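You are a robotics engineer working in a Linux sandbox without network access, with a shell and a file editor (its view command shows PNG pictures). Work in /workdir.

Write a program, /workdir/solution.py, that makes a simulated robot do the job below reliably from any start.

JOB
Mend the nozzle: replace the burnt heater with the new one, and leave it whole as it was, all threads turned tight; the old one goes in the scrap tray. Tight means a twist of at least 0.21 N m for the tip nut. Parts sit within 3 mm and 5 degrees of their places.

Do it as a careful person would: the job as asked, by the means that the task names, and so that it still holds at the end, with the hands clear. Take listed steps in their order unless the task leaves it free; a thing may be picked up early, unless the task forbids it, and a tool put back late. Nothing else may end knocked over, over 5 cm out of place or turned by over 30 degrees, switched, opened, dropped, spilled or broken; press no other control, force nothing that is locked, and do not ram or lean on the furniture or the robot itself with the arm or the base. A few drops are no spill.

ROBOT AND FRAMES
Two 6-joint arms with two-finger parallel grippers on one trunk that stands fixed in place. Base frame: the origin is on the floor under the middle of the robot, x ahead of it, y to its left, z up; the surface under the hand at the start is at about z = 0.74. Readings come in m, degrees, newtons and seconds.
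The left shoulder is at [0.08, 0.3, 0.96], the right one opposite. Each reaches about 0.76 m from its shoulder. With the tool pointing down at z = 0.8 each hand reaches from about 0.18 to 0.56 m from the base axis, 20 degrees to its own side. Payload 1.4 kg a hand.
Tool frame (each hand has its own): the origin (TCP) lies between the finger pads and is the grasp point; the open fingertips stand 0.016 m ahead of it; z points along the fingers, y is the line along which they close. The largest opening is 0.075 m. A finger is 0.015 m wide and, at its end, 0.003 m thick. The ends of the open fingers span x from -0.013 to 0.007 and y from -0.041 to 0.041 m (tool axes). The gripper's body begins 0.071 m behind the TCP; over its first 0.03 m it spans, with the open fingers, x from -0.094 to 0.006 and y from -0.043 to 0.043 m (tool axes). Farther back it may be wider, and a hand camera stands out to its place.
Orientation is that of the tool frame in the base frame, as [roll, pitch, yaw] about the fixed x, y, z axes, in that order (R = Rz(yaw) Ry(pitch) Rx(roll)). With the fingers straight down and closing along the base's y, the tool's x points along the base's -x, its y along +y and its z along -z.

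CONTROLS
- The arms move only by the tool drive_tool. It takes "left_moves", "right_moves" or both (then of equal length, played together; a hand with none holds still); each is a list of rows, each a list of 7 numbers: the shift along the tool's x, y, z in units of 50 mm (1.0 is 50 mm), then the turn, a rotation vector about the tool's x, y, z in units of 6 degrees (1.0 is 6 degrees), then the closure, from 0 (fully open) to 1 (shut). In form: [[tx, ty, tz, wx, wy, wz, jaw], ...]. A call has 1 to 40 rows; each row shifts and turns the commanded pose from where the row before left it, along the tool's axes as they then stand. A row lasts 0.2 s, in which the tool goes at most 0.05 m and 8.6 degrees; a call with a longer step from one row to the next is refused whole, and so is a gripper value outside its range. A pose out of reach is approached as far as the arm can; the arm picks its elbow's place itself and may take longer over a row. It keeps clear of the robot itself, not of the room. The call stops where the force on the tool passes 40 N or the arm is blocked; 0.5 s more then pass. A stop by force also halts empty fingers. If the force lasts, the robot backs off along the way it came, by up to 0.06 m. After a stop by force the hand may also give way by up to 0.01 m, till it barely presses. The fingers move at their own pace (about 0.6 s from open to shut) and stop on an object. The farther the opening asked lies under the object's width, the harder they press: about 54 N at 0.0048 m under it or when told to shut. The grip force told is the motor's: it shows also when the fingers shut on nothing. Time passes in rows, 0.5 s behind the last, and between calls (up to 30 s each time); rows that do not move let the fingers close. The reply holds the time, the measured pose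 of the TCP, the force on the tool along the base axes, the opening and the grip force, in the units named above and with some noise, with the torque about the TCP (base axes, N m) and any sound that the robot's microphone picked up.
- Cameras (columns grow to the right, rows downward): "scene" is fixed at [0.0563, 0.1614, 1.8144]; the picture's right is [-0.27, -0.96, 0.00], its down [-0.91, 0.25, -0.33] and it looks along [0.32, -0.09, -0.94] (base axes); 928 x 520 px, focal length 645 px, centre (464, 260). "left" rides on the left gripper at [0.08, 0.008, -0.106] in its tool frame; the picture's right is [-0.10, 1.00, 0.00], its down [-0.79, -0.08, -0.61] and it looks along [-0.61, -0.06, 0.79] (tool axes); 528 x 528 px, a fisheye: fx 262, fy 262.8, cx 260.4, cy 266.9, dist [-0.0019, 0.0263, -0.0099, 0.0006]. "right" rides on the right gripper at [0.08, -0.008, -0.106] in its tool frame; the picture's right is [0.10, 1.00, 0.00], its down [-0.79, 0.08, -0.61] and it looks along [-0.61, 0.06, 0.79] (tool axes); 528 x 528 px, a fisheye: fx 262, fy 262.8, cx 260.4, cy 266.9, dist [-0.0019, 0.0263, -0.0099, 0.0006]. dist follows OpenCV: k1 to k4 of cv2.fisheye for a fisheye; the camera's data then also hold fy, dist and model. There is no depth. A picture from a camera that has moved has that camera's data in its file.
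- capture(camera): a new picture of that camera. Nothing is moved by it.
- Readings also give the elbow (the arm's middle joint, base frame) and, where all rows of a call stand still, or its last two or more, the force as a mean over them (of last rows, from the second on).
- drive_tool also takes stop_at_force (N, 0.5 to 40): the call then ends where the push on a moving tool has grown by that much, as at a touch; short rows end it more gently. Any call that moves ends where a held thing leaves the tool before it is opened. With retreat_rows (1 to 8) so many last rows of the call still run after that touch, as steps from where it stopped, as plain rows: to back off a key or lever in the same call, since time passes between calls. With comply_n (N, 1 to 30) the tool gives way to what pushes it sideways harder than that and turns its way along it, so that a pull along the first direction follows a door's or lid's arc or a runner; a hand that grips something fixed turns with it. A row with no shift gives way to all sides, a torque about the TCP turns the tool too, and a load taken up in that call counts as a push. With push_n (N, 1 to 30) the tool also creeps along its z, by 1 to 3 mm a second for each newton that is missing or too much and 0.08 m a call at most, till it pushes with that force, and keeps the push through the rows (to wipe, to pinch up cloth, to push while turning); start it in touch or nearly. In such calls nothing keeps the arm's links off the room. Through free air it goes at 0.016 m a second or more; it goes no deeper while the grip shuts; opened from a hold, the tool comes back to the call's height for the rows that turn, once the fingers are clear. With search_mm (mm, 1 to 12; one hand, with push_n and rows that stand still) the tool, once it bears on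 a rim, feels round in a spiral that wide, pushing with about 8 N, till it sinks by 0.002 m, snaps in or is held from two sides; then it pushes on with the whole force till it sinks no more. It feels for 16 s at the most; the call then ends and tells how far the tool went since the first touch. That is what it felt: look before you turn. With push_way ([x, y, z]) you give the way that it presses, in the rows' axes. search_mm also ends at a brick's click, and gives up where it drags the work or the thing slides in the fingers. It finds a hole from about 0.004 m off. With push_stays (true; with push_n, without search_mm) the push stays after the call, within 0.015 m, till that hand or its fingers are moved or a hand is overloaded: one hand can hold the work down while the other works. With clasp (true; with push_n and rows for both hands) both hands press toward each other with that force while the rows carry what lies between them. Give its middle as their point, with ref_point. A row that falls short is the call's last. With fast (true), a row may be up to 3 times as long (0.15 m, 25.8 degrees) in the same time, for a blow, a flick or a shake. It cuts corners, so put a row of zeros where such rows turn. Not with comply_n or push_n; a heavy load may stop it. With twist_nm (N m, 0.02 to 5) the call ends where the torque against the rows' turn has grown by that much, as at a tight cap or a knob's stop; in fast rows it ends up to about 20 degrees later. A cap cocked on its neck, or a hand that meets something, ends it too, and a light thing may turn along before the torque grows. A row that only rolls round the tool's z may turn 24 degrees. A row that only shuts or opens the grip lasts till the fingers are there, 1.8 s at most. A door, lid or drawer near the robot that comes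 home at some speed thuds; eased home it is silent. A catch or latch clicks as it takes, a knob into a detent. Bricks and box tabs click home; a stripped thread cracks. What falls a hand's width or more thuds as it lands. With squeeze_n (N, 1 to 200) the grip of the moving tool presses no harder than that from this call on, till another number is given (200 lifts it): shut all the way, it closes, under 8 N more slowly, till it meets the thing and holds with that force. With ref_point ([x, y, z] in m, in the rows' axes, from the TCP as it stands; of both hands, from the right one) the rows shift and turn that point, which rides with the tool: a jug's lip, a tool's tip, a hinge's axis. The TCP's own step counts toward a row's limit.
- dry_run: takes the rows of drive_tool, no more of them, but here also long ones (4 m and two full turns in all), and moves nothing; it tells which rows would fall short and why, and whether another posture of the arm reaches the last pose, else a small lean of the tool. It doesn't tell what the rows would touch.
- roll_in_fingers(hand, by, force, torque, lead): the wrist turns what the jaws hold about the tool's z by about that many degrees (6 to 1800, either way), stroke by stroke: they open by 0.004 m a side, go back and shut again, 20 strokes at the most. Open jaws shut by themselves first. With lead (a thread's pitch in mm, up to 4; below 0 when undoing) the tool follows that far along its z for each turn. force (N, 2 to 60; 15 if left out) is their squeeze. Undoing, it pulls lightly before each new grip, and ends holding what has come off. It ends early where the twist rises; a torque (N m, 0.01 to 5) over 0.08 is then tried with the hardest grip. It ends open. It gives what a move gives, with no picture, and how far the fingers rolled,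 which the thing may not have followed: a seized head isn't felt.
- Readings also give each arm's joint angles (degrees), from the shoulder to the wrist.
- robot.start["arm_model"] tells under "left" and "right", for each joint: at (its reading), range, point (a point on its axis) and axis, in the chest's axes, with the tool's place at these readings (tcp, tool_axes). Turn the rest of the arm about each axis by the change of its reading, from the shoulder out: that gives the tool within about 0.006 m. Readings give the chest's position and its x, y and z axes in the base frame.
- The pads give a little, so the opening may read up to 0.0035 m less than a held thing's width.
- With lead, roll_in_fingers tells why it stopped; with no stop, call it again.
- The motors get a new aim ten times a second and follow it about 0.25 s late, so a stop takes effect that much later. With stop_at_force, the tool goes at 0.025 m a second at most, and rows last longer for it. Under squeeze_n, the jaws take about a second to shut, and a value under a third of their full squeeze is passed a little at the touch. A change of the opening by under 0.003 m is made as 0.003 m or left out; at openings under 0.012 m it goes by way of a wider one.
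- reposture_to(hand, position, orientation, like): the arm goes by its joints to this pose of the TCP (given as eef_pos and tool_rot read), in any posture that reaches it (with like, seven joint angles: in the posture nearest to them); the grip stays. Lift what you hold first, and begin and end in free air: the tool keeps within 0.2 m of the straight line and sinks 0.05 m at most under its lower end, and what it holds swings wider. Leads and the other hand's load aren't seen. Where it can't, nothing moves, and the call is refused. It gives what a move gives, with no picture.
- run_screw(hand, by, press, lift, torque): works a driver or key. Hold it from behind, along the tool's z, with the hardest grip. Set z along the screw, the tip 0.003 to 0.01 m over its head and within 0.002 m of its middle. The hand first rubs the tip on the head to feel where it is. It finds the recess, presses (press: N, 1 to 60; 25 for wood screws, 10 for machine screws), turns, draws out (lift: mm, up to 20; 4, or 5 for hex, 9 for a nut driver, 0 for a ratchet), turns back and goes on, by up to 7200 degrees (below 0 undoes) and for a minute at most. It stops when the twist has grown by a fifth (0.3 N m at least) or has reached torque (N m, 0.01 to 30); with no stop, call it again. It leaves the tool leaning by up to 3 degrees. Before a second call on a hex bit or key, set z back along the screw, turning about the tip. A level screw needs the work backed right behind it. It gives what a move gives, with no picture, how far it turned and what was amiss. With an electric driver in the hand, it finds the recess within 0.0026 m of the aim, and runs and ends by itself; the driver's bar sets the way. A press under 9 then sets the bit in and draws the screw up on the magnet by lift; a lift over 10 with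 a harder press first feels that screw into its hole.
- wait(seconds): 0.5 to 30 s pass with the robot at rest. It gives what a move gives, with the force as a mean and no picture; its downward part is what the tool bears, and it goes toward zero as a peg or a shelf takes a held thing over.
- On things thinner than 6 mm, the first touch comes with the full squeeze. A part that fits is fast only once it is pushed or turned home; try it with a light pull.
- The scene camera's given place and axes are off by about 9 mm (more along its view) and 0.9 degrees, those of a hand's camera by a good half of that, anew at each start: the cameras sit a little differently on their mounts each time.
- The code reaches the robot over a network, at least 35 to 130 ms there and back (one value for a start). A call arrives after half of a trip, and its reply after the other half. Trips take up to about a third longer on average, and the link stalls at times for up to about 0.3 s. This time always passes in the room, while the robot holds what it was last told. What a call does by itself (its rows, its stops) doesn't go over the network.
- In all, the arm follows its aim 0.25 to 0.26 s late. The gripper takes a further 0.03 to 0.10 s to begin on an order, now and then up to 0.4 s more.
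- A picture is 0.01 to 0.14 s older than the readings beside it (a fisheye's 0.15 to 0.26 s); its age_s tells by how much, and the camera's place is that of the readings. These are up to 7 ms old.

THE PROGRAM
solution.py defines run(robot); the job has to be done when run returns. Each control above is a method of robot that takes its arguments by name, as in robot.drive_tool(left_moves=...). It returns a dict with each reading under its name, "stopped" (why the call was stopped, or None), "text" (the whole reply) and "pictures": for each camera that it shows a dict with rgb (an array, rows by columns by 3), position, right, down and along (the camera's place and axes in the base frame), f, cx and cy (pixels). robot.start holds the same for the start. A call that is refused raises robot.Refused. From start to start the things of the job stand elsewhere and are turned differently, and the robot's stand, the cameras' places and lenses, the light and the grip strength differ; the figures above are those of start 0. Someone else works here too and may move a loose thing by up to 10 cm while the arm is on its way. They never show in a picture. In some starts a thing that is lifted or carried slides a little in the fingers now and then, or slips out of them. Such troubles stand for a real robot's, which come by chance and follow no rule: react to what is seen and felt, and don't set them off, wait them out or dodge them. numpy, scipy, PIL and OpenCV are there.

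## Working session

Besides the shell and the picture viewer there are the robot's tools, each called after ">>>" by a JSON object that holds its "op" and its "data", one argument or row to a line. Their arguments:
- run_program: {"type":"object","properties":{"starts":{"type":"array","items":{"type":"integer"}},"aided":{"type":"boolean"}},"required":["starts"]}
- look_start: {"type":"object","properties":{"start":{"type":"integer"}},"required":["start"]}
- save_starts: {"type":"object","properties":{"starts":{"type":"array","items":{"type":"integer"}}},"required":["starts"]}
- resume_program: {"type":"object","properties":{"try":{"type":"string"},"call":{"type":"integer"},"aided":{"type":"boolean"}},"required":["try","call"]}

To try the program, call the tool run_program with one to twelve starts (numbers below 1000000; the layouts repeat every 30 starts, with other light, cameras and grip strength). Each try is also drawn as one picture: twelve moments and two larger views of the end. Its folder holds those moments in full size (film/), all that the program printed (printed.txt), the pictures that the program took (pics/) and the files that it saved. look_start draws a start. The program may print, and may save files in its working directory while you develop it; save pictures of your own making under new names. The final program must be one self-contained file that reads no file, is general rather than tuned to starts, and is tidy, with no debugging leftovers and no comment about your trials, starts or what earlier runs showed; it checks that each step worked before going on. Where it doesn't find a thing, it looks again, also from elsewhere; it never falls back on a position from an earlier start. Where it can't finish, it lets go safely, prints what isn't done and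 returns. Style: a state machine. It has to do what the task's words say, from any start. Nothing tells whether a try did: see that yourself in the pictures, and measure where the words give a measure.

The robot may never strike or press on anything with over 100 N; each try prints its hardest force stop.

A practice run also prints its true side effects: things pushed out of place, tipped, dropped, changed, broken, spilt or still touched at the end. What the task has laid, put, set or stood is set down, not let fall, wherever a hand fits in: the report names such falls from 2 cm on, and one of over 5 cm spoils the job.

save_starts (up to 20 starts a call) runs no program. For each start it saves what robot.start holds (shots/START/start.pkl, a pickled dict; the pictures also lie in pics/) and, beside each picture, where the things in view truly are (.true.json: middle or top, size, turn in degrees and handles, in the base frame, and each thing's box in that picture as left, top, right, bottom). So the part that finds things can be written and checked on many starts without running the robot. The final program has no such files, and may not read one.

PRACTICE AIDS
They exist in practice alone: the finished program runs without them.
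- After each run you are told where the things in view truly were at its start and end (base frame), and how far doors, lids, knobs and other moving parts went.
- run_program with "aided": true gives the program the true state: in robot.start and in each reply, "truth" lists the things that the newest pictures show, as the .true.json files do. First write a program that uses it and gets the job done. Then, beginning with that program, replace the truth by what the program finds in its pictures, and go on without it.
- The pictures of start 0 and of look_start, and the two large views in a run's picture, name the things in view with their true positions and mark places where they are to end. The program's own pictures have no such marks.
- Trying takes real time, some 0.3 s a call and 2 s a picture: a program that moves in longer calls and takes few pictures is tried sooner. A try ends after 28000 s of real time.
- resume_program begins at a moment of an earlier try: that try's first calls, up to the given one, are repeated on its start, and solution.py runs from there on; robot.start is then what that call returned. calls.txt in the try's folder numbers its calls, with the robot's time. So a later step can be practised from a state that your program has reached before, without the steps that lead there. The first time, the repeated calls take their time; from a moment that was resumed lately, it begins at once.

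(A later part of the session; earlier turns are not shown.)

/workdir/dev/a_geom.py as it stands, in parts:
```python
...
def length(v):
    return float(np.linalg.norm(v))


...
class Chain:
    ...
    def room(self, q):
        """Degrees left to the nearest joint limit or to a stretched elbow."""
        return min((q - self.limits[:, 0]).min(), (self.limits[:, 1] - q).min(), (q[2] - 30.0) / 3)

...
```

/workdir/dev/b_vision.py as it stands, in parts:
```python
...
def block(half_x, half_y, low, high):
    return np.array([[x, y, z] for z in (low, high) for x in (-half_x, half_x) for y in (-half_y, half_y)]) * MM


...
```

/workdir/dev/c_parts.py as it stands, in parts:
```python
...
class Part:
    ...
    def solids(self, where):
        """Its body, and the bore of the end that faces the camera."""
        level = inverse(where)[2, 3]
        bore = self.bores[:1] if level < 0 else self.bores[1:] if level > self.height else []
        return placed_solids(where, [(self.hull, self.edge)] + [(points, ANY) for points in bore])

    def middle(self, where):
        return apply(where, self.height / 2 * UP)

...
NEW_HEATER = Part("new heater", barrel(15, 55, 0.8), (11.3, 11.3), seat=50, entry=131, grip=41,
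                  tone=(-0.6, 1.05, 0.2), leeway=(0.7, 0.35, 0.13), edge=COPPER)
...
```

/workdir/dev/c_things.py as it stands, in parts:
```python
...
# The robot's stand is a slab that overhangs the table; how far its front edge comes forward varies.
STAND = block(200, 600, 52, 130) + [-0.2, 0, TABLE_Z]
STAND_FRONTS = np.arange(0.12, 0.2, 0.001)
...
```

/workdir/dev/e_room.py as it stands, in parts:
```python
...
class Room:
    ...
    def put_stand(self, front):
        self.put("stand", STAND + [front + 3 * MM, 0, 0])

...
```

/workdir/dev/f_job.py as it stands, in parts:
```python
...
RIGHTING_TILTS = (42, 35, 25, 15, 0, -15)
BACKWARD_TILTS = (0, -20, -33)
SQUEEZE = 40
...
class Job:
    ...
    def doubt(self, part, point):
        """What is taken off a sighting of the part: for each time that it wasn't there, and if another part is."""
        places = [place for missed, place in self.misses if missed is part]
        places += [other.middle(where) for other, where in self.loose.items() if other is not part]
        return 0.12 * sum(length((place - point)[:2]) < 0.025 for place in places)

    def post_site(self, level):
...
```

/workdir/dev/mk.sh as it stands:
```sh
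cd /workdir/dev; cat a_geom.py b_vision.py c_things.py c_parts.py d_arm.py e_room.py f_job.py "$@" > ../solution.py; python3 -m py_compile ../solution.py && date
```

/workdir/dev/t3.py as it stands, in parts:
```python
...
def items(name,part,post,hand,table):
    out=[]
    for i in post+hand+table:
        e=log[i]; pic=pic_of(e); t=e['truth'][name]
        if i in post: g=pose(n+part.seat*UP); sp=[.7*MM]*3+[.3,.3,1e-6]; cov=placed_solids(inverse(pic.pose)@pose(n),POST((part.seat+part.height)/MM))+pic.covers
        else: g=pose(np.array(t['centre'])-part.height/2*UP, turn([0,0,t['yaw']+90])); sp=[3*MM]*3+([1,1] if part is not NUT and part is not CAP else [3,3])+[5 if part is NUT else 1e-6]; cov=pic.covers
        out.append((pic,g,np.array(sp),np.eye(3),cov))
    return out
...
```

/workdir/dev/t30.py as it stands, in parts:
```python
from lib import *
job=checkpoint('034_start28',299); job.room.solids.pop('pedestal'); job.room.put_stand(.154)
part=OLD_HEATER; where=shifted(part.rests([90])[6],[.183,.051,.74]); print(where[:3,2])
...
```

```bash
cd /workdir/dev; python3 - <<'E'
def sub(f, a, b):
    s=open(f).read(); assert s.count(a)==1, (f, a, s.count(a)); open(f,'w').write(s.replace(a,b))
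sub('c_things.py', "block(200, 600, 52, 130)", "block(200, 600, 52, 124)")
sub('f_job.py', "(0, -20, -33)", "(0, -20, -30, -37)")
sub('f_job.py', '''        places = [place for missed, place in self.misses if missed is part]
        places += [other.middle(where) for other, where in self.loose.items() if other is not part]
        return 0.12 * sum(length((place - point)[:2]) < 0.025 for place in places)
''', '''        misses = sum(missed is part and length((place - point)[:2]) < 0.025 for missed, place in self.misses)
        taken = any(other is not part and length((other.middle(where) - point)[:2]) < 0.028
                    for other, where in self.loose.items())
        return 0.12 * misses + 0.2 * taken
''')
E
cat > x_t.py <<'E'
import sys
CASES = {}
def FIRST(job, name):
    job.room.solids.pop('pedestal', None); job.room.put_stand(FRONT); job.seen_clearly = set(); job.room.shunned = []
    return getattr(job, name)
RESUME, FRONT = ('034_start28', 299), 0.154
STOP_AT = lambda job, name: name == 'pick_up' and job.part is NEW_HEATER
E
grep -n "== seek" /workdir/runs/034_start{28,2,5,6}/dev.txt | cut -c1-110 | awk -F: '{c[$1]++; if (c[$1]<8) print}'; sh mk.sh x_dev.py x_t.py
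```

```text
/workdir/runs/034_start28/dev.txt:313:[ 302  456.5] == seek part=burnt heater arm=left stack=0 cpu=16
/workdir/runs/034_start28/dev.txt:393:[ 412  712.0] == seek part=burnt heater arm=right stack=0 cpu=73
/workdir/runs/034_start28/dev.txt:462:[ 513  947.4] == seek part=burnt heater arm=right stack=0 cpu=125
/workdir/runs/034_start28/dev.txt:542:[ 620 1202.1] == seek part=burnt heater arm=right stack=0 cpu=181
/workdir/runs/034_start28/dev.txt:611:[ 721 1440.5] == seek part=burnt heater arm=right stack=0 cpu=235
/workdir/runs/034_start28/dev.txt:691:[ 828 1703.6] == seek part=burnt heater arm=right stack=0 cpu=299
/workdir/runs/034_start28/dev.txt:760:[ 929 1941.3] == seek part=burnt heater arm=right stack=0 cpu=352
/workdir/runs/034_start2/dev.txt:47:[  40   61.6] == seek part=tip cap arm=left stack=4 cpu=4
/workdir/runs/034_start2/dev.txt:227:[ 214  330.7] == seek part=insulating ring arm=left stack=2 cpu=9
/workdir/runs/034_start2/dev.txt:284:[ 265  406.0] == seek part=burnt heater arm=left stack=0 cpu=16
/workdir/runs/034_start2/dev.txt:467:[ 445  671.8] == seek part=new heater arm=left stack=0 cpu=40
/workdir/runs/034_start2/dev.txt:633:[ 603  888.0] == seek part=shield tube arm=left stack=1 cpu=55
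/workdir/runs/034_start2/dev.txt:718:[ 717 1655.4] == seek part=shield tube arm=left stack=1 cpu=617
/workdir/runs/034_start2/dev.txt:806:[ 830 2364.2] == seek part=shield tube arm=left stack=1 cpu=1117
/workdir/runs/034_start5/dev.txt:197:[ 190  287.6] == seek part=tip nut arm=left stack=3 cpu=8
/workdir/runs/034_start5/dev.txt:324:[ 350  649.7] == seek part=shield tube arm=left stack=1 cpu=102
/workdir/runs/034_start5/dev.txt:390:[ 409  736.6] == seek part=new heater arm=left stack=0 cpu=122
/workdir/runs/034_start5/dev.txt:404:[ 418  751.2] == seek part=new heater arm=left stack=0 cpu=125
/workdir/runs/034_start5/dev.txt:421:[ 430  775.2] == seek part=new heater arm=left stack=0 cpu=129
/workdir/runs/034_start5/dev.txt:458:[ 472  859.7] == seek part=new heater arm=left stack=0 cpu=140
/workdir/runs/034_start5/dev.txt:530:[ 579 1079.0] == seek part=new heater arm=right stack=0 cpu=164
/workdir/runs/034_start6/dev.txt:47:[  40   58.7] == seek part=tip cap arm=left stack=4 cpu=4
/workdir/runs/034_start6/dev.txt:274:[ 297  503.9] == seek part=tip nut arm=left stack=3 cpu=20
/workdir/runs/034_start6/dev.txt:377:[ 406  697.6] == seek part=burnt heater arm=left stack=0 cpu=60
/workdir/runs/034_start6/dev.txt:391:[ 415  717.1] == seek part=burnt heater arm=left stack=0 cpu=66
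/workdir/runs/034_start6/dev.txt:477:[ 528  996.7] == seek part=burnt heater arm=left stack=0 cpu=135
/workdir/runs/034_start6/dev.txt:549:[ 634 1254.8] == seek part=burnt heater arm=right stack=0 cpu=201
/workdir/runs/034_start6/dev.txt:574:[ 659 1318.1] == seek part=burnt heater arm=left stack=0 cpu=216
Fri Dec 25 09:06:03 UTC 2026
```

```bash
cd /workdir/dev && ls && cat mk.sh && cat x_t.py && wc -l a_geom.py b_vision.py c_things.py c_parts.py d_arm.py e_room.py f_job.py x_dev.py
```

```text
a_geom.py
b_vision.py
b_vision0.py
ba0.py
ba1.pkl
ba1.py
ba2.py
ba3.py
ba4.py
ba5.py
ba6.py
bak
bak2
c_arm0.py
c_parts.py
c_things.py
d_arm.py
e1.py
e10.py
e2.py
e3.py
e4.py
e5.py
e6.py
e7.py
e8.py
e9.py
e_room.py
f_job.py
fing.pkl
fing.py
fing2.pkl
fing2.py
fit0.py
kin0.py
lib.py
lib0.py
mk.sh
old
show.sh
sumr.py
t1.py
t10.py
t11.py
t12.py
t13.py
t14.py
t15.py
t16.py
t17.py
t18.py
t19.py
t2.py
t20.py
t21.py
t22.py
t23.py
t24.py
t25.py
t26.py
t27.py
t28.py
t29.py
t3.py
t30.py
t4.py
t5.py
t6.py
t7.py
t8.py
t9.py
v1.py
v2.py
v3.py
v4.py
view.py
vis0.py
x_dev.py
x_t.py
cd /workdir/dev; cat a_geom.py b_vision.py c_things.py c_parts.py d_arm.py e_room.py f_job.py "$@" > ../solution.py; python3 -m py_compile ../solution.py && date
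import sys
CASES = {}
def FIRST(job, name):
    job.room.solids.pop('pedestal', None); job.room.put_stand(FRONT); job.seen_clearly = set(); job.room.shunned = []
    return getattr(job, name)
RESUME, FRONT = ('034_start28', 299), 0.154
STOP_AT = lambda job, name: name == 'pick_up' and job.part is NEW_HEATER
  219 a_geom.py
  250 b_vision.py
  128 c_things.py
  177 c_parts.py
  270 d_arm.py
  149 e_room.py
  736 f_job.py
  116 x_dev.py
 2045 total
```

```bash
cd /workdir/dev && cat f_job.py | sed -n 1,520p
```

```text
# ---------------------------------------------------------------------------
# The job, as a state machine: each state returns the next one
# ---------------------------------------------------------------------------
ORDER = [NEW_HEATER, TUBE, RING, NUT, CAP]
TILTS = (20, 25, 30, 35)
UPRIGHT_TILTS = (*TILTS, 42)
RIGHTING_TILTS = (42, 35, 25, 15, 0, -15)
BACKWARD_TILTS = (0, -20, -30, -37)
SQUEEZE = 40
OVER_POST = POST_TOP + 0.022
OVER_TABLE = 0.065
THREAD_PITCH = 1.5 * MM
THREAD_END = NUT.seat + 9.5 * MM
LAST_TURNS = THREAD_END - 3.5 * MM
NUT_TORQUE = 0.48
MOST_TROUBLES = 20
MOST_REPEATS = 5
MOST_STATES = 240


class Job:
    def __init__(self, robot):
        self.refused = robot.Refused
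        self.arms = [Arm(robot, "left"), Arm(robot, "right")]
        self.room = Room()
        self.fixture = None
        self.tray = None
        self.stack = [OLD_HEATER, TUBE, RING, NUT, CAP]
        self.seated = True
        self.tight = False
        self.loose = {}
        self.seen_clearly = set()
        self.misses = []
        self.part = None

    def run(self, state):
        troubles = Counter()
        for _ in range(MOST_STATES):
            try:
                state = state()
            except (Trouble, self.refused) as trouble:
                print(f"Trouble: {trouble}.")
                troubles[str(trouble)] += 1
                state = self.recover
            if state is None or troubles.total() > MOST_TROUBLES or max(troubles.values(), default=0) > MOST_REPEATS:
                break
        self.wind_up()

    def wind_up(self):
        """Set down what the hand still holds, take it out of the way, and say what isn't done."""
        arm = self.arm
        for step in (self.free_hand, self.park, self.put_down_anyhow):
            with contextlib.suppress(Trouble, self.refused):
                if arm.hold or step == self.free_hand:
                    step()
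        with contextlib.suppress(Trouble, self.refused):
            self.stow(arm)
        undone = [f"the {part.name} isn't fitted" for part in ORDER if part not in self.stack]
        undone += [] if self.seated else [f"the {self.stack[-1].name} isn't on its seat"]
        undone += [] if self.tight else ["the tip nut isn't tightened"]
        undone += [] if self.scrapped else ["the burnt heater isn't in the scrap tray"]
        print(f"Not done: {'; '.join(undone)}." if undone else "The nozzle is mended.")

    # -- What is known ------------------------------------------------------
    @property
    def post(self):
        return self.fixture[:3, 3]

    @property
    def worker(self):
        return self.arms[0]

    @property
    def scrapped(self):
        return OLD_HEATER in self.loose and self.in_tray(OLD_HEATER.middle(self.loose[OLD_HEATER]))

    def in_tray(self, point):
        return self.tray is not None and over(self.tray, 0.055, 0.04, point)

    def lay(self, part, where):
        self.loose[part] = where
        self.room.put(part, apply(where, part.hull))

    def forget(self, part):
        self.loose.pop(part, None)
        self.seen_clearly.discard(part)
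        self.room.solids.pop(part, None)

    def give_up_sighting(self, part, reason):
        """The part isn't to be had where it was seen: it has to be looked for anew."""
        self.misses.append((part, part.middle(self.loose[part])))
        self.forget(part)
        raise Trouble(reason)

    def doubt(self, part, point):
        """What is taken off a sighting of the part: for each time that it wasn't there, and if another part is."""
        misses = sum(missed is part and length((place - point)[:2]) < 0.025 for missed, place in self.misses)
        taken = any(other is not part and length((other.middle(where) - point)[:2]) < 0.028
                    for other, where in self.loose.items())
        return 0.12 * misses + 0.2 * taken

    def post_site(self, level):
        return Site(self.post + level * UP, OVER_POST - level, ("post",))

    def table_site(self, part, point):
        foot = self.room.floor_under(point)
        return Site(foot, OVER_TABLE, (part, "plate") if foot[2] > TABLE_Z + TRAY_FLOOR else (part,))

    def tray_sites(self, arm):
        """The tray's middle, and the place in it that is nearest to the arm."""
        nearest = np.clip(apply(inverse(self.tray), arm.base), [-0.025, -0.012, 0], [0.025, 0.012, 0])
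        return [self.table_site(OLD_HEATER, apply(self.tray, spot)) for spot in (np.zeros(3), nearest)]

    # -- Looking ------------------------------------------------------------
    def look(self):
        """Take a picture, and learn from it how the part sits in the hand and where the hand is."""
        arm, hold = self.arm, self.arm.hold
        picture = arm.photo()
        if hold:
            where, hold.shown = find_in_hand(picture, hold.part, arm.load, arm.pose)
            if hold.shown > 0.55 and not hold.askew:
                hold.inhand = inverse(arm.pose) @ where
            hull = hold.part.hull
            margin = 0.012 * unit(hull - hull.mean(0)) * (hold.shown < 0.55 or hold.askew)
            picture = picture.covered([apply(inverse(arm.mount) @ hold.inhand, hull + margin)])
        nozzle = STACK if CAP in self.stack else BARE_TIP
        for reaches in ((5, 3, 2, 2), (20, 12, 8, 5, 3, 2, 2)):
            seen, marks = fit_hand(picture, arm.pose, arm.mount, self.fixture, nozzle, reaches)
            picture.sighted = marks >= 150
            if picture.sighted:
                arm.calibration.learn(arm.q, arm.play, seen, 0.45 if hold else 0.9)
                picture.pose = arm.pose @ arm.mount
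                break
        self.room.see(picture)
        return picture

    def vantages(self, target):
        """Take the hand to places from which its camera sees the table round a target."""
        arm = self.arm
        radial, distance = arm.heading_to(target), length((target - arm.base)[:2])
        for back, swivel, tilt in ((0.06, 0, 22), (0.02, 50, 22), (0.02, -45, 22), (0.13, 0, 22), (0.2, 0, 0)):
            point = arm.base + np.clip(distance - back, 0.3, 0.48) * direction(radial)
            tool = hand_at([*point[:2], TABLE_Z + 0.21], radial + swivel, tilt)
            if self.room.reaches(arm, tool) and self.room.clearances(tool, hand_balls(arm.gap)).min() > 0.02:
                self.room.travel(arm, tool)
                yield

    def register(self, target):
        """Find the fixture with an arm that hasn't seen it yet; the first sight of it fixes its place."""
        arm = self.arm
        for _ in self.vantages(target):
            picture = arm.photo()
            guess, score = find_plate(picture)
            if score < 0.2:
                continue
            seen, marks = fit_hand(picture, arm.pose, arm.mount, guess, STACK, (16, 10, 6, 4, 3, 2, 2))
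            if marks < 90:
                continue
            if self.fixture is None:
                self.fixture = nudged(seen, difference(arm.pose, seen) * [1, 1, 0, 0, 0, 1]) @ inverse(seen) @ guess
            if guess[:3, 0] @ self.fixture[:3, 0] < 0:
                guess = guess @ pose(rotation=turn([0, 0, 180]))
            arm.calibration.learn(arm.q, arm.play, self.fixture @ inverse(guess) @ seen)
            return True
        return False

    def stow(self, arm):
        side = math.copysign(1, arm.base[1])
        self.room.travel(arm, hand_at([0.33, side * 0.42, TABLE_Z + 0.215], side * 24, 10))

    def use(self, arm):
        """Hand the space over the table to one arm."""
        if arm is not self.arm:
            self.stow(self.arm)
            self.arm = arm
        if self.fixture is not None and not arm.calibration.sightings and not self.register(self.post):
            raise Trouble(f"the {arm.side} camera doesn't find the fixture")

    def sweep(self):
        """Pictures from near the hand, then from all over the table, each with the point that it is aimed at."""
        places = [(self.arm, self.arm.pose[:3, 3])]
        for arm in self.arms:
            places += [(arm, np.array([0.45, math.copysign(y, arm.base[1]), TABLE_Z])) for y in (0.1, 0.35, 0.0)]
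        for arm, target in places:
            self.use(arm)
            for _ in self.vantages(target):
                yield self.look(), target

    def spot(self, picture, part, around, radius, fallen=False, least=0.28):
        """Whether the picture shows a loose part near a point; if so its place is noted.

        Between two poses that match about as well, the one that it was last seen in is kept.
        """
        last_axis = self.loose[part][:3, 2] if part in self.loose else np.zeros(3)
        fits = [fit for fit in search_part(picture, part, around, radius, fallen, self.room) if fit[0] > least]
        if fits:
            self.lay(part, max(fits, key=lambda fit: fit[0] + 0.06 * (fit[1][:3, 2] @ last_axis > 0.9))[1])
        return bool(fits)

    def spot_tray(self, picture):
        tray, score = find_tray(picture)
        if score > 0.35:
            self.tray = tray
            self.room.put_tray(tray)
        return score > 0.35

    def on_post(self, part, lowest, highest, least=0.3):
        """Look at the post: the part's pose on it between two levels, or None."""
        score, where = find_on_post(self.look(), part, self.post, lowest, highest)
        return where if score > least else None

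    def nut_place(self, level, corners, slack=4 * MM):
        """The nut's level and the heading of its corners, corrected by a look if it shows."""
        where = self.on_post(NUT, max(level - slack, NUT.seat - 2 * MM), level + slack)
        return (level, corners) if where is None else (where[2, 3] - TABLE_Z, bearing(where[:3, 0]))

    # -- Handling -----------------------------------------------------------
    def grip(self, hold, squeeze=SQUEEZE):
        """Shut the jaws; whether they stop at the width of a planned hold."""
        self.arm.relax()
        self.arm.set_gap(0.0, squeeze_n=squeeze)
        return hold.widths[0] - 4 * MM < self.arm.gap < hold.widths[1] + 3 * MM

    def lower(self, foot, heading, step):
        """Lower the held part toward foot until it meets something; how far above foot it then is."""
        arm = self.arm
        aim = height = arm.level + TABLE_Z - foot[2]
        while aim > -0.014 and height - aim < 6 * MM:
            aim -= step
            arm.move(arm.hold.tool(foot + aim * UP, heading), step=step)
            height = arm.level + TABLE_Z - foot[2]
        return height

    def let_go(self, rise):
        arm = self.arm
        arm.relax()
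        hold, arm.hold = arm.hold, None
        arm.set_gap(hold.opening)
        arm.move(raised(arm.pose, rise))

    def set_down(self, site, heading):
        """Set the held part down at a site, and see how it rests there."""
        arm, hold = self.arm, self.arm.hold
        arm.move(hold.tool(site.foot + 9 * MM * UP, heading))
        height = self.lower(site.foot, heading, 3 * MM)
        if abs(height) > 0.012:
            self.room.shunned.append(site.foot)
            raise Trouble(f"the {hold.part.name} came to rest {height / MM:.0f} mm off the surface")
        self.let_go(site.rise)
        picture = self.look()
        if hold.lean or hold.askew or not self.spot(picture, hold.part, site.foot, 0.025):
            if not self.spot(picture, hold.part, site.foot, 0.075, fallen=True):
                raise Trouble(f"the {hold.part.name} doesn't show where it was set down")

    def free_hand(self):
        """Lift the hand straight up, open unless it holds a loose part; whether it was at the post."""
        arm = self.arm
        if arm.hold and arm.hold.part in self.stack:
            arm.hold = None
        arm.relax()
        if not arm.hold and arm.jaw == 1:
            arm.set_gap(open_gap(max(arm.gap, 0.03)))
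        at_post = self.fixture is not None and length((arm.pose[:3, 3] - self.post)[:2]) < 0.04
        below = arm.pose[2, 3] - TABLE_Z - arm.level if arm.hold else 0.01
        q = self.room.lifted(arm, arm.q, arm.pose, below + (OVER_POST if at_post else OVER_TABLE))
        arm.move(arm.calibration.forward(q, arm.play), step=0.01)
        return at_post

    def put_down_anyhow(self):
        """Lay the held part on the nearest bare spot, with the hand at its usual tilt."""
        arm, hold = self.arm, self.arm.hold
        hold.lean = hold.tilt - TILTS[0]
        spots = sorted(self.room.free_spots(), key=lambda spot: length(spot - arm.pose[:3, 3]))
        plan = self.room.first_fit(arm, hold, [self.table_site(hold.part, spot) for spot in spots[:200]])
        site, heading = plan or (self.table_site(hold.part, hold.part.middle(arm.load)), arm.heading)
        self.room.travel(arm, hold.tool(site.foot + site.rise * UP, heading))
        self.lower(site.foot, heading, 3 * MM)
        self.let_go(site.rise)

    def stroke_range(self):
        """The hold, and the headings between which the hand can turn the nut."""
        arm, body = self.worker, hand_balls(open_gap(NUT.width))
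        radial = arm.heading_to(self.post)
        for span, tilt, offset in itertools.product((120, 60), (15, 20, 25), (0, -10, 10, -20, 20, -30, 30)):
            hold = Hold.planned(NUT, tilt)
            headings = radial + offset + np.linspace(-span / 2, span / 2, 5)
            tools = [hold.tool(self.post + z * UP, heading) for heading in headings for z in (NUT.seat, OVER_POST)]
            if (all(self.room.clearances(tool, body, ("post",)).min() > 0.015 for tool in tools)
                    and all(self.room.reaches(arm, tool, room=3) for tool in tools)):
                return hold, headings[0], headings[-1]
        raise Trouble("the hand has no room to turn the nut")

    def swing(self, hold, level, heading, **options):
        """Turn the hand about the post to a heading."""
        arm = self.arm
        start = heading + wrapped(arm.heading - heading)
        count = max(1, math.ceil(abs(heading - start) / (20 if options.get("fast") else 7.5)))
        goals = [hold.tool(self.post + level * UP, h) for h in np.linspace(start, heading, count + 1)[1:]]
        return arm.move(*goals, swing=25, **options)

    def reach_nut(self, hold, heading):
        """Bring the open jaws down round the nut; its level and the heading of its corners."""
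        arm = self.arm
        if length((arm.pose[:3, 3] - self.post)[:2]) > 0.012 or arm.pose[2, 3] > TABLE_Z + POST_TOP:
            arm.set_gap(open_gap(NUT.width))
            self.room.travel(arm, hold.tool(self.post + (POST_TOP + 0.015) * UP, heading))
        level, corners = self.nut_place(THREAD_END if self.scrapped else NUT.seat, arm.heading, 0.012)
        arm.move(hold.tool(self.post + level * UP, arm.heading))
        return level, corners

    def grip_nut(self, hold, level, heading, squeeze, look):
        """Swing the open jaws to a pair of flats and shut them; the level and heading at which they hold."""
        self.swing(hold, level, heading, fast=True)
        if look:
            level, corners = self.nut_place(level, heading)
            heading += wrapped(corners - heading, 60)
            self.arm.settle(hold.tool(self.post + level * UP, heading), 1.4)
        if not self.grip(hold, squeeze):
            self.lose_top()
        return level, heading

    def lose_top(self):
        part, self.seated = self.stack.pop(), True
        raise Trouble(f"the jaws shut to {self.arm.gap / MM:.0f} mm, not on the {part.name}")

    def comes_up(self, hold, level):
        """Near the thread's end, pull lightly at the gripped nut; if it is free, the hand holds it from then on."""
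        arm, before = self.arm, self.arm.pose
        if level < LAST_TURNS:
            return False
        arm.move(hold.tool(self.post + (level + 0.014) * UP, arm.heading))
        if arm.pose[2, 3] > before[2, 3] + 4 * MM:
            arm.hold = Hold(NUT, pose(self.post + level * UP), before)
        else:
            arm.relax()
        return arm.hold is not None

    def torque_up(self, hold, level, heading, last):
        """Turn the gripped nut on in small steps, up to a heading; whether it takes the full torque."""
        arm = self.arm
        while heading > last:
            heading -= 3
            self.swing(hold, level, heading)
            prised = arm.gap > NUT.width + 1 * MM
            if arm.torque[2] > (0.3 if prised else NUT_TORQUE) and arm.lag[5] < -2.0:
                return True
        return False

    def grasps(self, part, where, tilts, askew=False, brushed=()):
        """The arms, tilts and headings with which a loose part can be taken."""
        site = self.table_site(part, part.middle(where))._replace(brushed=brushed)
        gap = FULL_GAP if askew else open_gap(part.width)
        for tilt, arm in itertools.product(tilts, self.arms):
            heading = self.room.heading_for(arm, gap, site, partial(grasp, part, where, tilt=tilt, askew=askew))
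            if heading is not None:
                yield arm, tilt, heading, askew

    def best_grasps(self, part, where):
        """Square grasps; failing those, askew or backward ones; at last those that brush other loose parts."""
        kinds = [(UPRIGHT_TILTS if stands(where) else RIGHTING_TILTS, False)]
        kinds += [(UPRIGHT_TILTS, True)] * bool(lies(where)) + [(BACKWARD_TILTS, lies(where))]
        for brushed, (tilts, askew) in itertools.product(((), tuple(self.loose)), kinds):
            if plans := list(self.grasps(part, where, tilts, askew, brushed)):
                return plans
        return []

    def is_of_use(self, part, where):
        """Whether a part that rests like this is where it belongs, or can be taken."""
        return part is OLD_HEATER and self.in_tray(part.middle(where)) or self.best_grasps(part, where)

    def plan_pick(self, part):
        """The best of the grasps for a loose part: first those that also serve its next place."""
        where = self.loose[part]

        def rank(plan):
            arm, tilt, heading, askew = plan
            goals = self.tray_sites(arm) if part is OLD_HEATER else [self.post_site(part.seat)] * (arm is self.worker)
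            direct = stands(where) and tilt in TILTS and self.room.first_fit(arm, Hold.planned(part, tilt), goals)
            easy = self.room.reaches(arm, raised(grasp(part, where, heading, tilt, askew), OVER_TABLE), room=4)
            return not direct, arm is not self.worker, not easy

        plans = self.best_grasps(part, where)
        if not plans:
            self.give_up_sighting(part, f"no hand can get at the {part.name}")
        return min(plans, key=rank)

    def plan_parking(self):
        """A bare site for the held part, from which it can be taken again, and the heading there."""
        arm, hold = self.arm, self.arm.hold
        shared = hold.part is OLD_HEATER or arm is not self.worker
        ideal = np.array([0.36, 0, TABLE_Z]) if shared else self.post + [-0.06, math.copysign(0.14, arm.base[1]), 0]
        others = np.array([part.middle(where) for part, where in self.loose.items()]).reshape(-1, 1, 3)

        def cost(spot):
            """Its distance from the ideal, and more if the way from the post to it leads over another part."""
            gaps = np.linalg.norm((np.linspace(self.post, spot, 12) - others)[..., :2], axis=-1)
            return length(spot - ideal) + 0.08 * (not shared and (gaps < 0.045).any())

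        def serves(site, heading):
            if hold.askew:
                return any(self.grasps(hold.part, hold.tool(site.foot, heading) @ hold.inhand, RIGHTING_TILTS))
            takers = self.arms if shared else [arm]
            return all(self.room.first_fit(taker, Hold.planned(hold.part, 25), [site]) for taker in takers)

        spots = sorted(self.room.free_spots(), key=cost)
        for limits in ((-35, 55), (-25, 48), (-15, 42), (0, 35)):
            hold.lean = hold.tilt - np.clip(hold.tilt, *limits)
            for spot in spots[:20] + spots[20:160:4]:
                plan = self.room.first_fit(arm, hold, [self.table_site(hold.part, spot)])
                if plan and serves(*plan):
                    return plan
        raise Trouble(f"there is no bare place for the {hold.part.name}")

    # -- States -------------------------------------------------------------
    def survey(self):
        """Find the fixture, and from round it the leaflet, the tray and the new heater."""
        for arm in self.arms:
            arm.move(raised(arm.pose, max(0.0, TABLE_Z + 0.215 - arm.pose[2, 3])))
        self.stow(self.arms[1])
        for arm in self.arms:
            if self.fixture is None:
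                self.use(arm)
                self.register(np.array([0.44, math.copysign(0.18, arm.base[1]), TABLE_Z]))
        if self.fixture is None:
            print("The nozzle is nowhere to be seen.")
            return None
        self.room.put_fixture(self.fixture)
        self.arms.sort(key=lambda arm: length(self.post - arm.base))
        self.use(self.worker)
        pictures = []
        for _ in self.vantages(self.post):
            pictures.append(self.look())
            leaflet, score = find_leaflet(pictures)
            if score > 0.3:
                self.room.put("leaflet", apply(leaflet, LEAFLET))
            self.spot_tray(pictures[-1])
        self.room.put_stand(find_stand(pictures))
        for picture in pictures:
            if self.spot(picture, NEW_HEATER, self.post, 0.35, least=0.35):
                break
        return self.choose

    def choose(self):
        if "post" not in self.room.solids:
            return self.survey
        if self.tray is None:
            return self.seek_tray
        missing = [part for part in ORDER + [OLD_HEATER] if part not in self.stack and part not in self.loose]
        if missing:
            self.part = missing[0]
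            return self.seek
        if OLD_HEATER in self.stack or not self.seated:
            self.part = self.stack[-1]
            return self.unscrew if self.part is NUT else self.take_off
        if self.stack[-1:] == [NUT] and not self.tight:
            self.part = NUT
            return self.tighten
        if self.scrapped and self.stack == ORDER:
            return self.inspect
        self.part = ORDER[len(self.stack)] if self.scrapped else OLD_HEATER
        return self.pick_up

    def seek_tray(self):
        if any(self.spot_tray(picture) for picture, _ in self.sweep()):
            return self.choose
        print("The scrap tray is nowhere to be seen.")
        return None

    def seek(self):
        """Look for a loose part until it shows clearly; failing that, go by the best sight of it."""
        part, best = self.part, 0.26
        for picture, target in self.sweep():
            self.spot_tray(picture)
            for score, where in search_part(picture, part, target, 0.3, True, self.room):
                score -= self.doubt(part, part.middle(where))
                if score > best and self.room.has_place_for(part, where) and self.is_of_use(part, where):
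                    best = score
                    self.lay(part, where)
            if best > 0.38:
                self.seen_clearly.add(part)
                break
        if part in self.loose:
            return self.choose
        if self.misses:
            self.misses.clear()
            return self.seek
        print(f"The {part.name} is nowhere to be seen within reach.")
        return None

    def take_off(self):
        """Grip the topmost part, to draw it off the post."""
        part, arm = self.part, self.worker
        self.use(arm)
        site = self.post_site(part.seat)
        holds = [Hold.planned(part, tilt) for tilt in TILTS]
        if part is OLD_HEATER:
            holds.sort(key=lambda hold: self.room.first_fit(arm, hold, self.tray_sites(arm)) is None)
        hold = next((hold for hold in holds if self.room.first_fit(arm, hold, [site])), None)
        if hold is None:
            raise Trouble(f"the hand has no room to take off the {part.name}")
        _, heading = self.room.first_fit(arm, hold, [site])
        arm.set_gap(open_gap(part.width))
        highest = part.seat + 2 * MM if self.seated else POST_TOP
        above = max(OVER_POST + 0.01 - part.grip, highest + 0.005)
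        self.room.travel(arm, hold.tool(self.post + above * UP, heading))
        where = self.on_post(part, part.seat - 2 * MM, highest)
        where = pose(site.foot if where is None or self.seated else where[:3, 3])
        arm.move(hold.tool(where[:3, 3] + 0.004 * UP, heading))
        self.look()
        arm.settle(hold.tool(where[:3, 3], heading))
        if not self.grip(hold):
            self.misses.append((part, self.post))
            self.lose_top()
        arm.hold = Hold(part, where, arm.pose)
        return self.draw_off

    def draw_off(self):
        """Lift the held part straight up until it is clear of the post."""
        arm, part = self.arm, self.arm.hold.part
```

```bash
cd /workdir/dev && sed -n 520,740p f_job.py
```

```text
        arm, part = self.arm, self.arm.hold.part
        self.seated = False
        arm.move(arm.hold.tool(self.post + OVER_POST * UP, arm.heading), step=0.008)
        if arm.level < POST_TOP + 5 * MM:
            raise Trouble(f"the {part.name} doesn't come off")
        self.stack.pop()
        self.seated = True
        self.look()
        return self.deliver

    def unscrew(self):
        """Turn the nut back stroke by stroke, until it comes up at a light pull."""
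        arm = self.worker
        self.use(arm)
        hold, low, high = self.stroke_range()
        level, corners = self.reach_nut(hold, (low + high) / 2)
        self.tight = False
        for stroke in range(round(3600 / (high - low))):
            level, heading = self.grip_nut(hold, level, low + (corners - low + 8) % 60 - 8, 50, stroke % 4 == 0)
            if self.comes_up(hold, level):
                return self.draw_off
            level += THREAD_PITCH * (high - heading) / 360
            self.swing(hold, level, high, **({"twist_nm": 0.3} if level > LAST_TURNS else {}))
            if self.comes_up(hold, level):
                return self.draw_off
            corners = arm.heading
            arm.set_gap(open_gap(NUT.width))
        raise Trouble("the tip nut doesn't come off its thread")

    def pick_up(self):
        """Take a loose part, looking at it twice on the way down."""
        part = self.part
        arm, tilt, heading, askew = self.plan_pick(part)
        if arm is not self.arm:
            self.use(arm)
            return self.pick_up
        arm.set_gap(FULL_GAP if askew else open_gap(part.width))
        fallen, sure = not stands(self.loose[part]), part in self.seen_clearly
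        tool = grasp(part, self.loose[part], heading, tilt, askew)
        self.room.travel(arm, raised(tool, OVER_TABLE))
        for rise in (0.032, 0.0):
            picture, middle = self.look(), part.middle(self.loose[part])
            if not (self.spot(picture, part, middle, 0.025, fallen, least=0.22)
                    or self.spot(picture, part, middle, 0.125, fallen, least=0.38 if sure else 0.28) or sure):
                self.give_up_sighting(part, f"the {part.name} isn't where it was")
            before, tool = tool, grasp(part, self.loose[part], heading, tilt, askew)
            if length(difference(tool, before) * np.repeat([1 / 0.012, 1 / 35], 3)) > 1:
                arm.move(raised(before, OVER_TABLE))
                return self.choose
            arm.move(raised(tool, rise), step=0.012)
        arm.settle(tool)
        if not self.grip((AskewHold if askew else Hold)(part, self.loose[part], tool)):
            self.give_up_sighting(part, f"the jaws shut to {arm.gap / MM:.0f} mm, not on the {part.name}")
        square = not askew or abs(arm.gap + 1 * MM - part.width) < 2 * MM
        arm.hold = (Hold if square else AskewHold)(part, self.loose[part], arm.pose)
        self.forget(part)
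        self.misses.clear()
        arm.move(raised(arm.pose, OVER_TABLE))
        self.look()
        return self.deliver

    def deliver(self):
        arm, hold = self.arm, self.arm.hold
        if hold.askew or not 5 < hold.tilt < 39:
            return self.park
        if hold.part is OLD_HEATER:
            return self.scrap
        if arm is self.worker and OLD_HEATER not in self.stack:
            return self.put_on
        return self.park

    def park(self):
        """Stand the held part on bare table, as nearly upright as the hand can."""
        arm = self.arm
        for _ in range(6):
            site, heading = self.plan_parking()
            self.room.travel(arm, arm.hold.tool(site.foot + site.rise * UP, heading))
            tilt = arm.hold.tilt
            self.look()
            if self.room.is_bare(site.foot) and abs(arm.hold.tilt - tilt) < 6:
                self.set_down(site, heading)
                return self.choose
        raise Trouble(f"no place for the {arm.hold.part.name} stays bare")

    def scrap(self):
        """Stand the burnt heater in the tray."""
        arm = self.arm
        plan = self.room.first_fit(arm, arm.hold, self.tray_sites(arm))
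        if plan is None:
            return self.park
        site, heading = plan
        self.room.travel(arm, arm.hold.tool(site.foot + site.rise * UP, heading))
        tray, tilt = self.tray, arm.hold.tilt
        if not self.spot_tray(self.look()):
            self.tray = None
            raise Trouble("the scrap tray isn't where it was")
        if length((self.tray - tray)[:3, 3]) > 8 * MM or abs(arm.hold.tilt - tilt) > 6:
            return self.deliver
        self.set_down(site, heading)
        return self.choose

    def put_on(self):
        """Thread the held part onto the post and lower it to its seat, feeling round where it catches."""
        arm, hold = self.arm, self.arm.hold
        part = hold.part
        plan = self.room.first_fit(arm, hold, [self.post_site(part.seat)])
        if plan is None:
            return self.park
        heading, tilt = plan[1], hold.tilt
        self.room.travel(arm, hold.tool(self.post + OVER_POST * UP, heading))
        self.look()
        if abs(hold.tilt - tilt) > 6:
            return self.deliver
        arm.move(hold.tool(self.post + (POST_TOP + 0.01) * UP, heading))
        arm.settle(hold.tool(self.post + (POST_TOP + 0.008) * UP, heading), 2.0)
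        if not self.look().sighted or hold.shown < 0.55:
            raise Trouble(f"the post or the {part.name} in the hand doesn't show clearly")
        rest = {NUT: THREAD_END, CAP: CAP.seat + 4 * MM}.get(part, part.seat)
        level, arm.heard = part.entry + 4 * MM, ""
        for aside, way in [(0, 0)] * 2 + [(2 * MM, way) for way in (0, 180, 60, 240, 120, 300)]:
            axis = self.post + aside * direction(heading + way)
            arm.move(hold.tool(axis + level * UP, heading), step=0.006)
            arm.settle(hold.tool(axis + level * UP, heading))
            height = self.lower(axis + rest * UP, heading, 4 * MM)
            if height < 2.5 * MM:
                return {NUT: self.start_nut, CAP: self.press_cap}.get(part, self.leave_on)
            level = rest + height + 5 * MM
        raise Trouble(f"the {part.name} stops {height / MM:.0f} mm above its seat")

    def leave_on(self):
        """Let go of the part on the post, and see that it is on its seat."""
        arm, part = self.arm, self.arm.hold.part
        self.stack.append(part)
        self.seated = False
        self.let_go(TABLE_Z + OVER_POST + 0.01 - arm.pose[2, 3])
        where = self.on_post(part, part.seat - 3 * MM, part.seat + 0.012)
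        if where is not None and where[2, 3] > TABLE_Z + part.seat + 2.5 * MM:
            raise Trouble(f"the {part.name} sits {(where[2, 3] - TABLE_Z - part.seat) / MM:.0f} mm above its seat")
        self.seated = True
        return self.choose

    def start_nut(self):
        """Give the nut its first turn, pressing lightly."""
        arm = self.arm
        _, low, _ = self.stroke_range()
        self.stack.append(NUT)
        self.swing(arm.hold, arm.level - 3 * MM, low, twist_nm=0.25)
        self.let_go(0.0)
        return self.tighten

    def tighten(self):
        """Run the nut down stroke by stroke; where the twist rises, turn on in small steps until it is tight."""
        arm = self.worker
        self.use(arm)
        hold, low, high = self.stroke_range()
        level, corners = self.reach_nut(hold, (low + high) / 2)
        for stroke in range(round(3600 / (high - low))):
            level, heading = self.grip_nut(hold, level, high - (high - corners + 8) % 60 + 8, SQUEEZE, stroke % 4 == 0)
            if stroke == 8 and level > THREAD_END - 1.5 * MM:
                break
            level = max(NUT.seat, level - THREAD_PITCH * (heading - low) / 360)
            free = level > NUT.seat + 0.8 * MM and self.swing(hold, level - 2 * MM, low, twist_nm=0.2)
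            fast = not free and self.torque_up(hold, level - 1 * MM, low + wrapped(arm.heading - low), low)
            arm.relax()
            corners = arm.heading
            arm.set_gap(open_gap(NUT.width))
            if fast:
                arm.move(raised(arm.pose, POST_TOP + 0.015 - level))
                self.tight = self.nut_place(level, corners)[0] < NUT.seat + 2 * MM
                if self.tight:
                    return self.choose
                break
        self.seated = False
        raise Trouble("the tip nut doesn't run down to its seat")

    def press_cap(self):
        """Push the cap down the tip until it snaps home."""
        arm, hold = self.arm, self.arm.hold
        heading = arm.heading
        for depth in range(4, 57, 4):
            if "snap" in arm.heard or "click" in arm.heard:
                return self.leave_on
            arm.move(hold.tool(self.post + (CAP.seat - depth * MM) * UP, heading))
        if arm.level > CAP.seat + 2 * MM:
            raise Trouble("the tip cap doesn't snap home")
        return self.leave_on

    def inspect(self):
        """A last look at the tray, in case the burnt heater has been moved."""
        self.use(self.worker)
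        for _ in self.vantages(self.tray[:3, 3]):
            picture = self.look()
            if self.spot_tray(picture) and self.spot(picture, OLD_HEATER, self.tray[:3, 3], 0.15, least=0.38):
                break
        return None if self.scrapped else self.choose

    def recover(self):
        """Free the hand; a part that it still holds is set down, to be taken afresh."""
        at_post = self.free_hand()
        if self.arm.hold:
            return self.park
        lost = self.part and self.part not in self.stack and self.part not in self.loose
        return self.review if lost and at_post else self.choose

    def review(self):
        """See whether the part that got away has stayed on the post."""
        part, arm = self.part, self.arm
        self.room.travel(arm, hand_at(self.post + (OVER_POST + 0.025) * UP, arm.heading, 20))
        if self.on_post(part, part.seat - 2 * MM, POST_TOP, 0.34 + self.doubt(part, self.post)) is not None:
            self.stack.append(part)
            self.seated = False
        return self.choose


def run(robot):
    job = Job(robot)
    job.run(job.survey)
```

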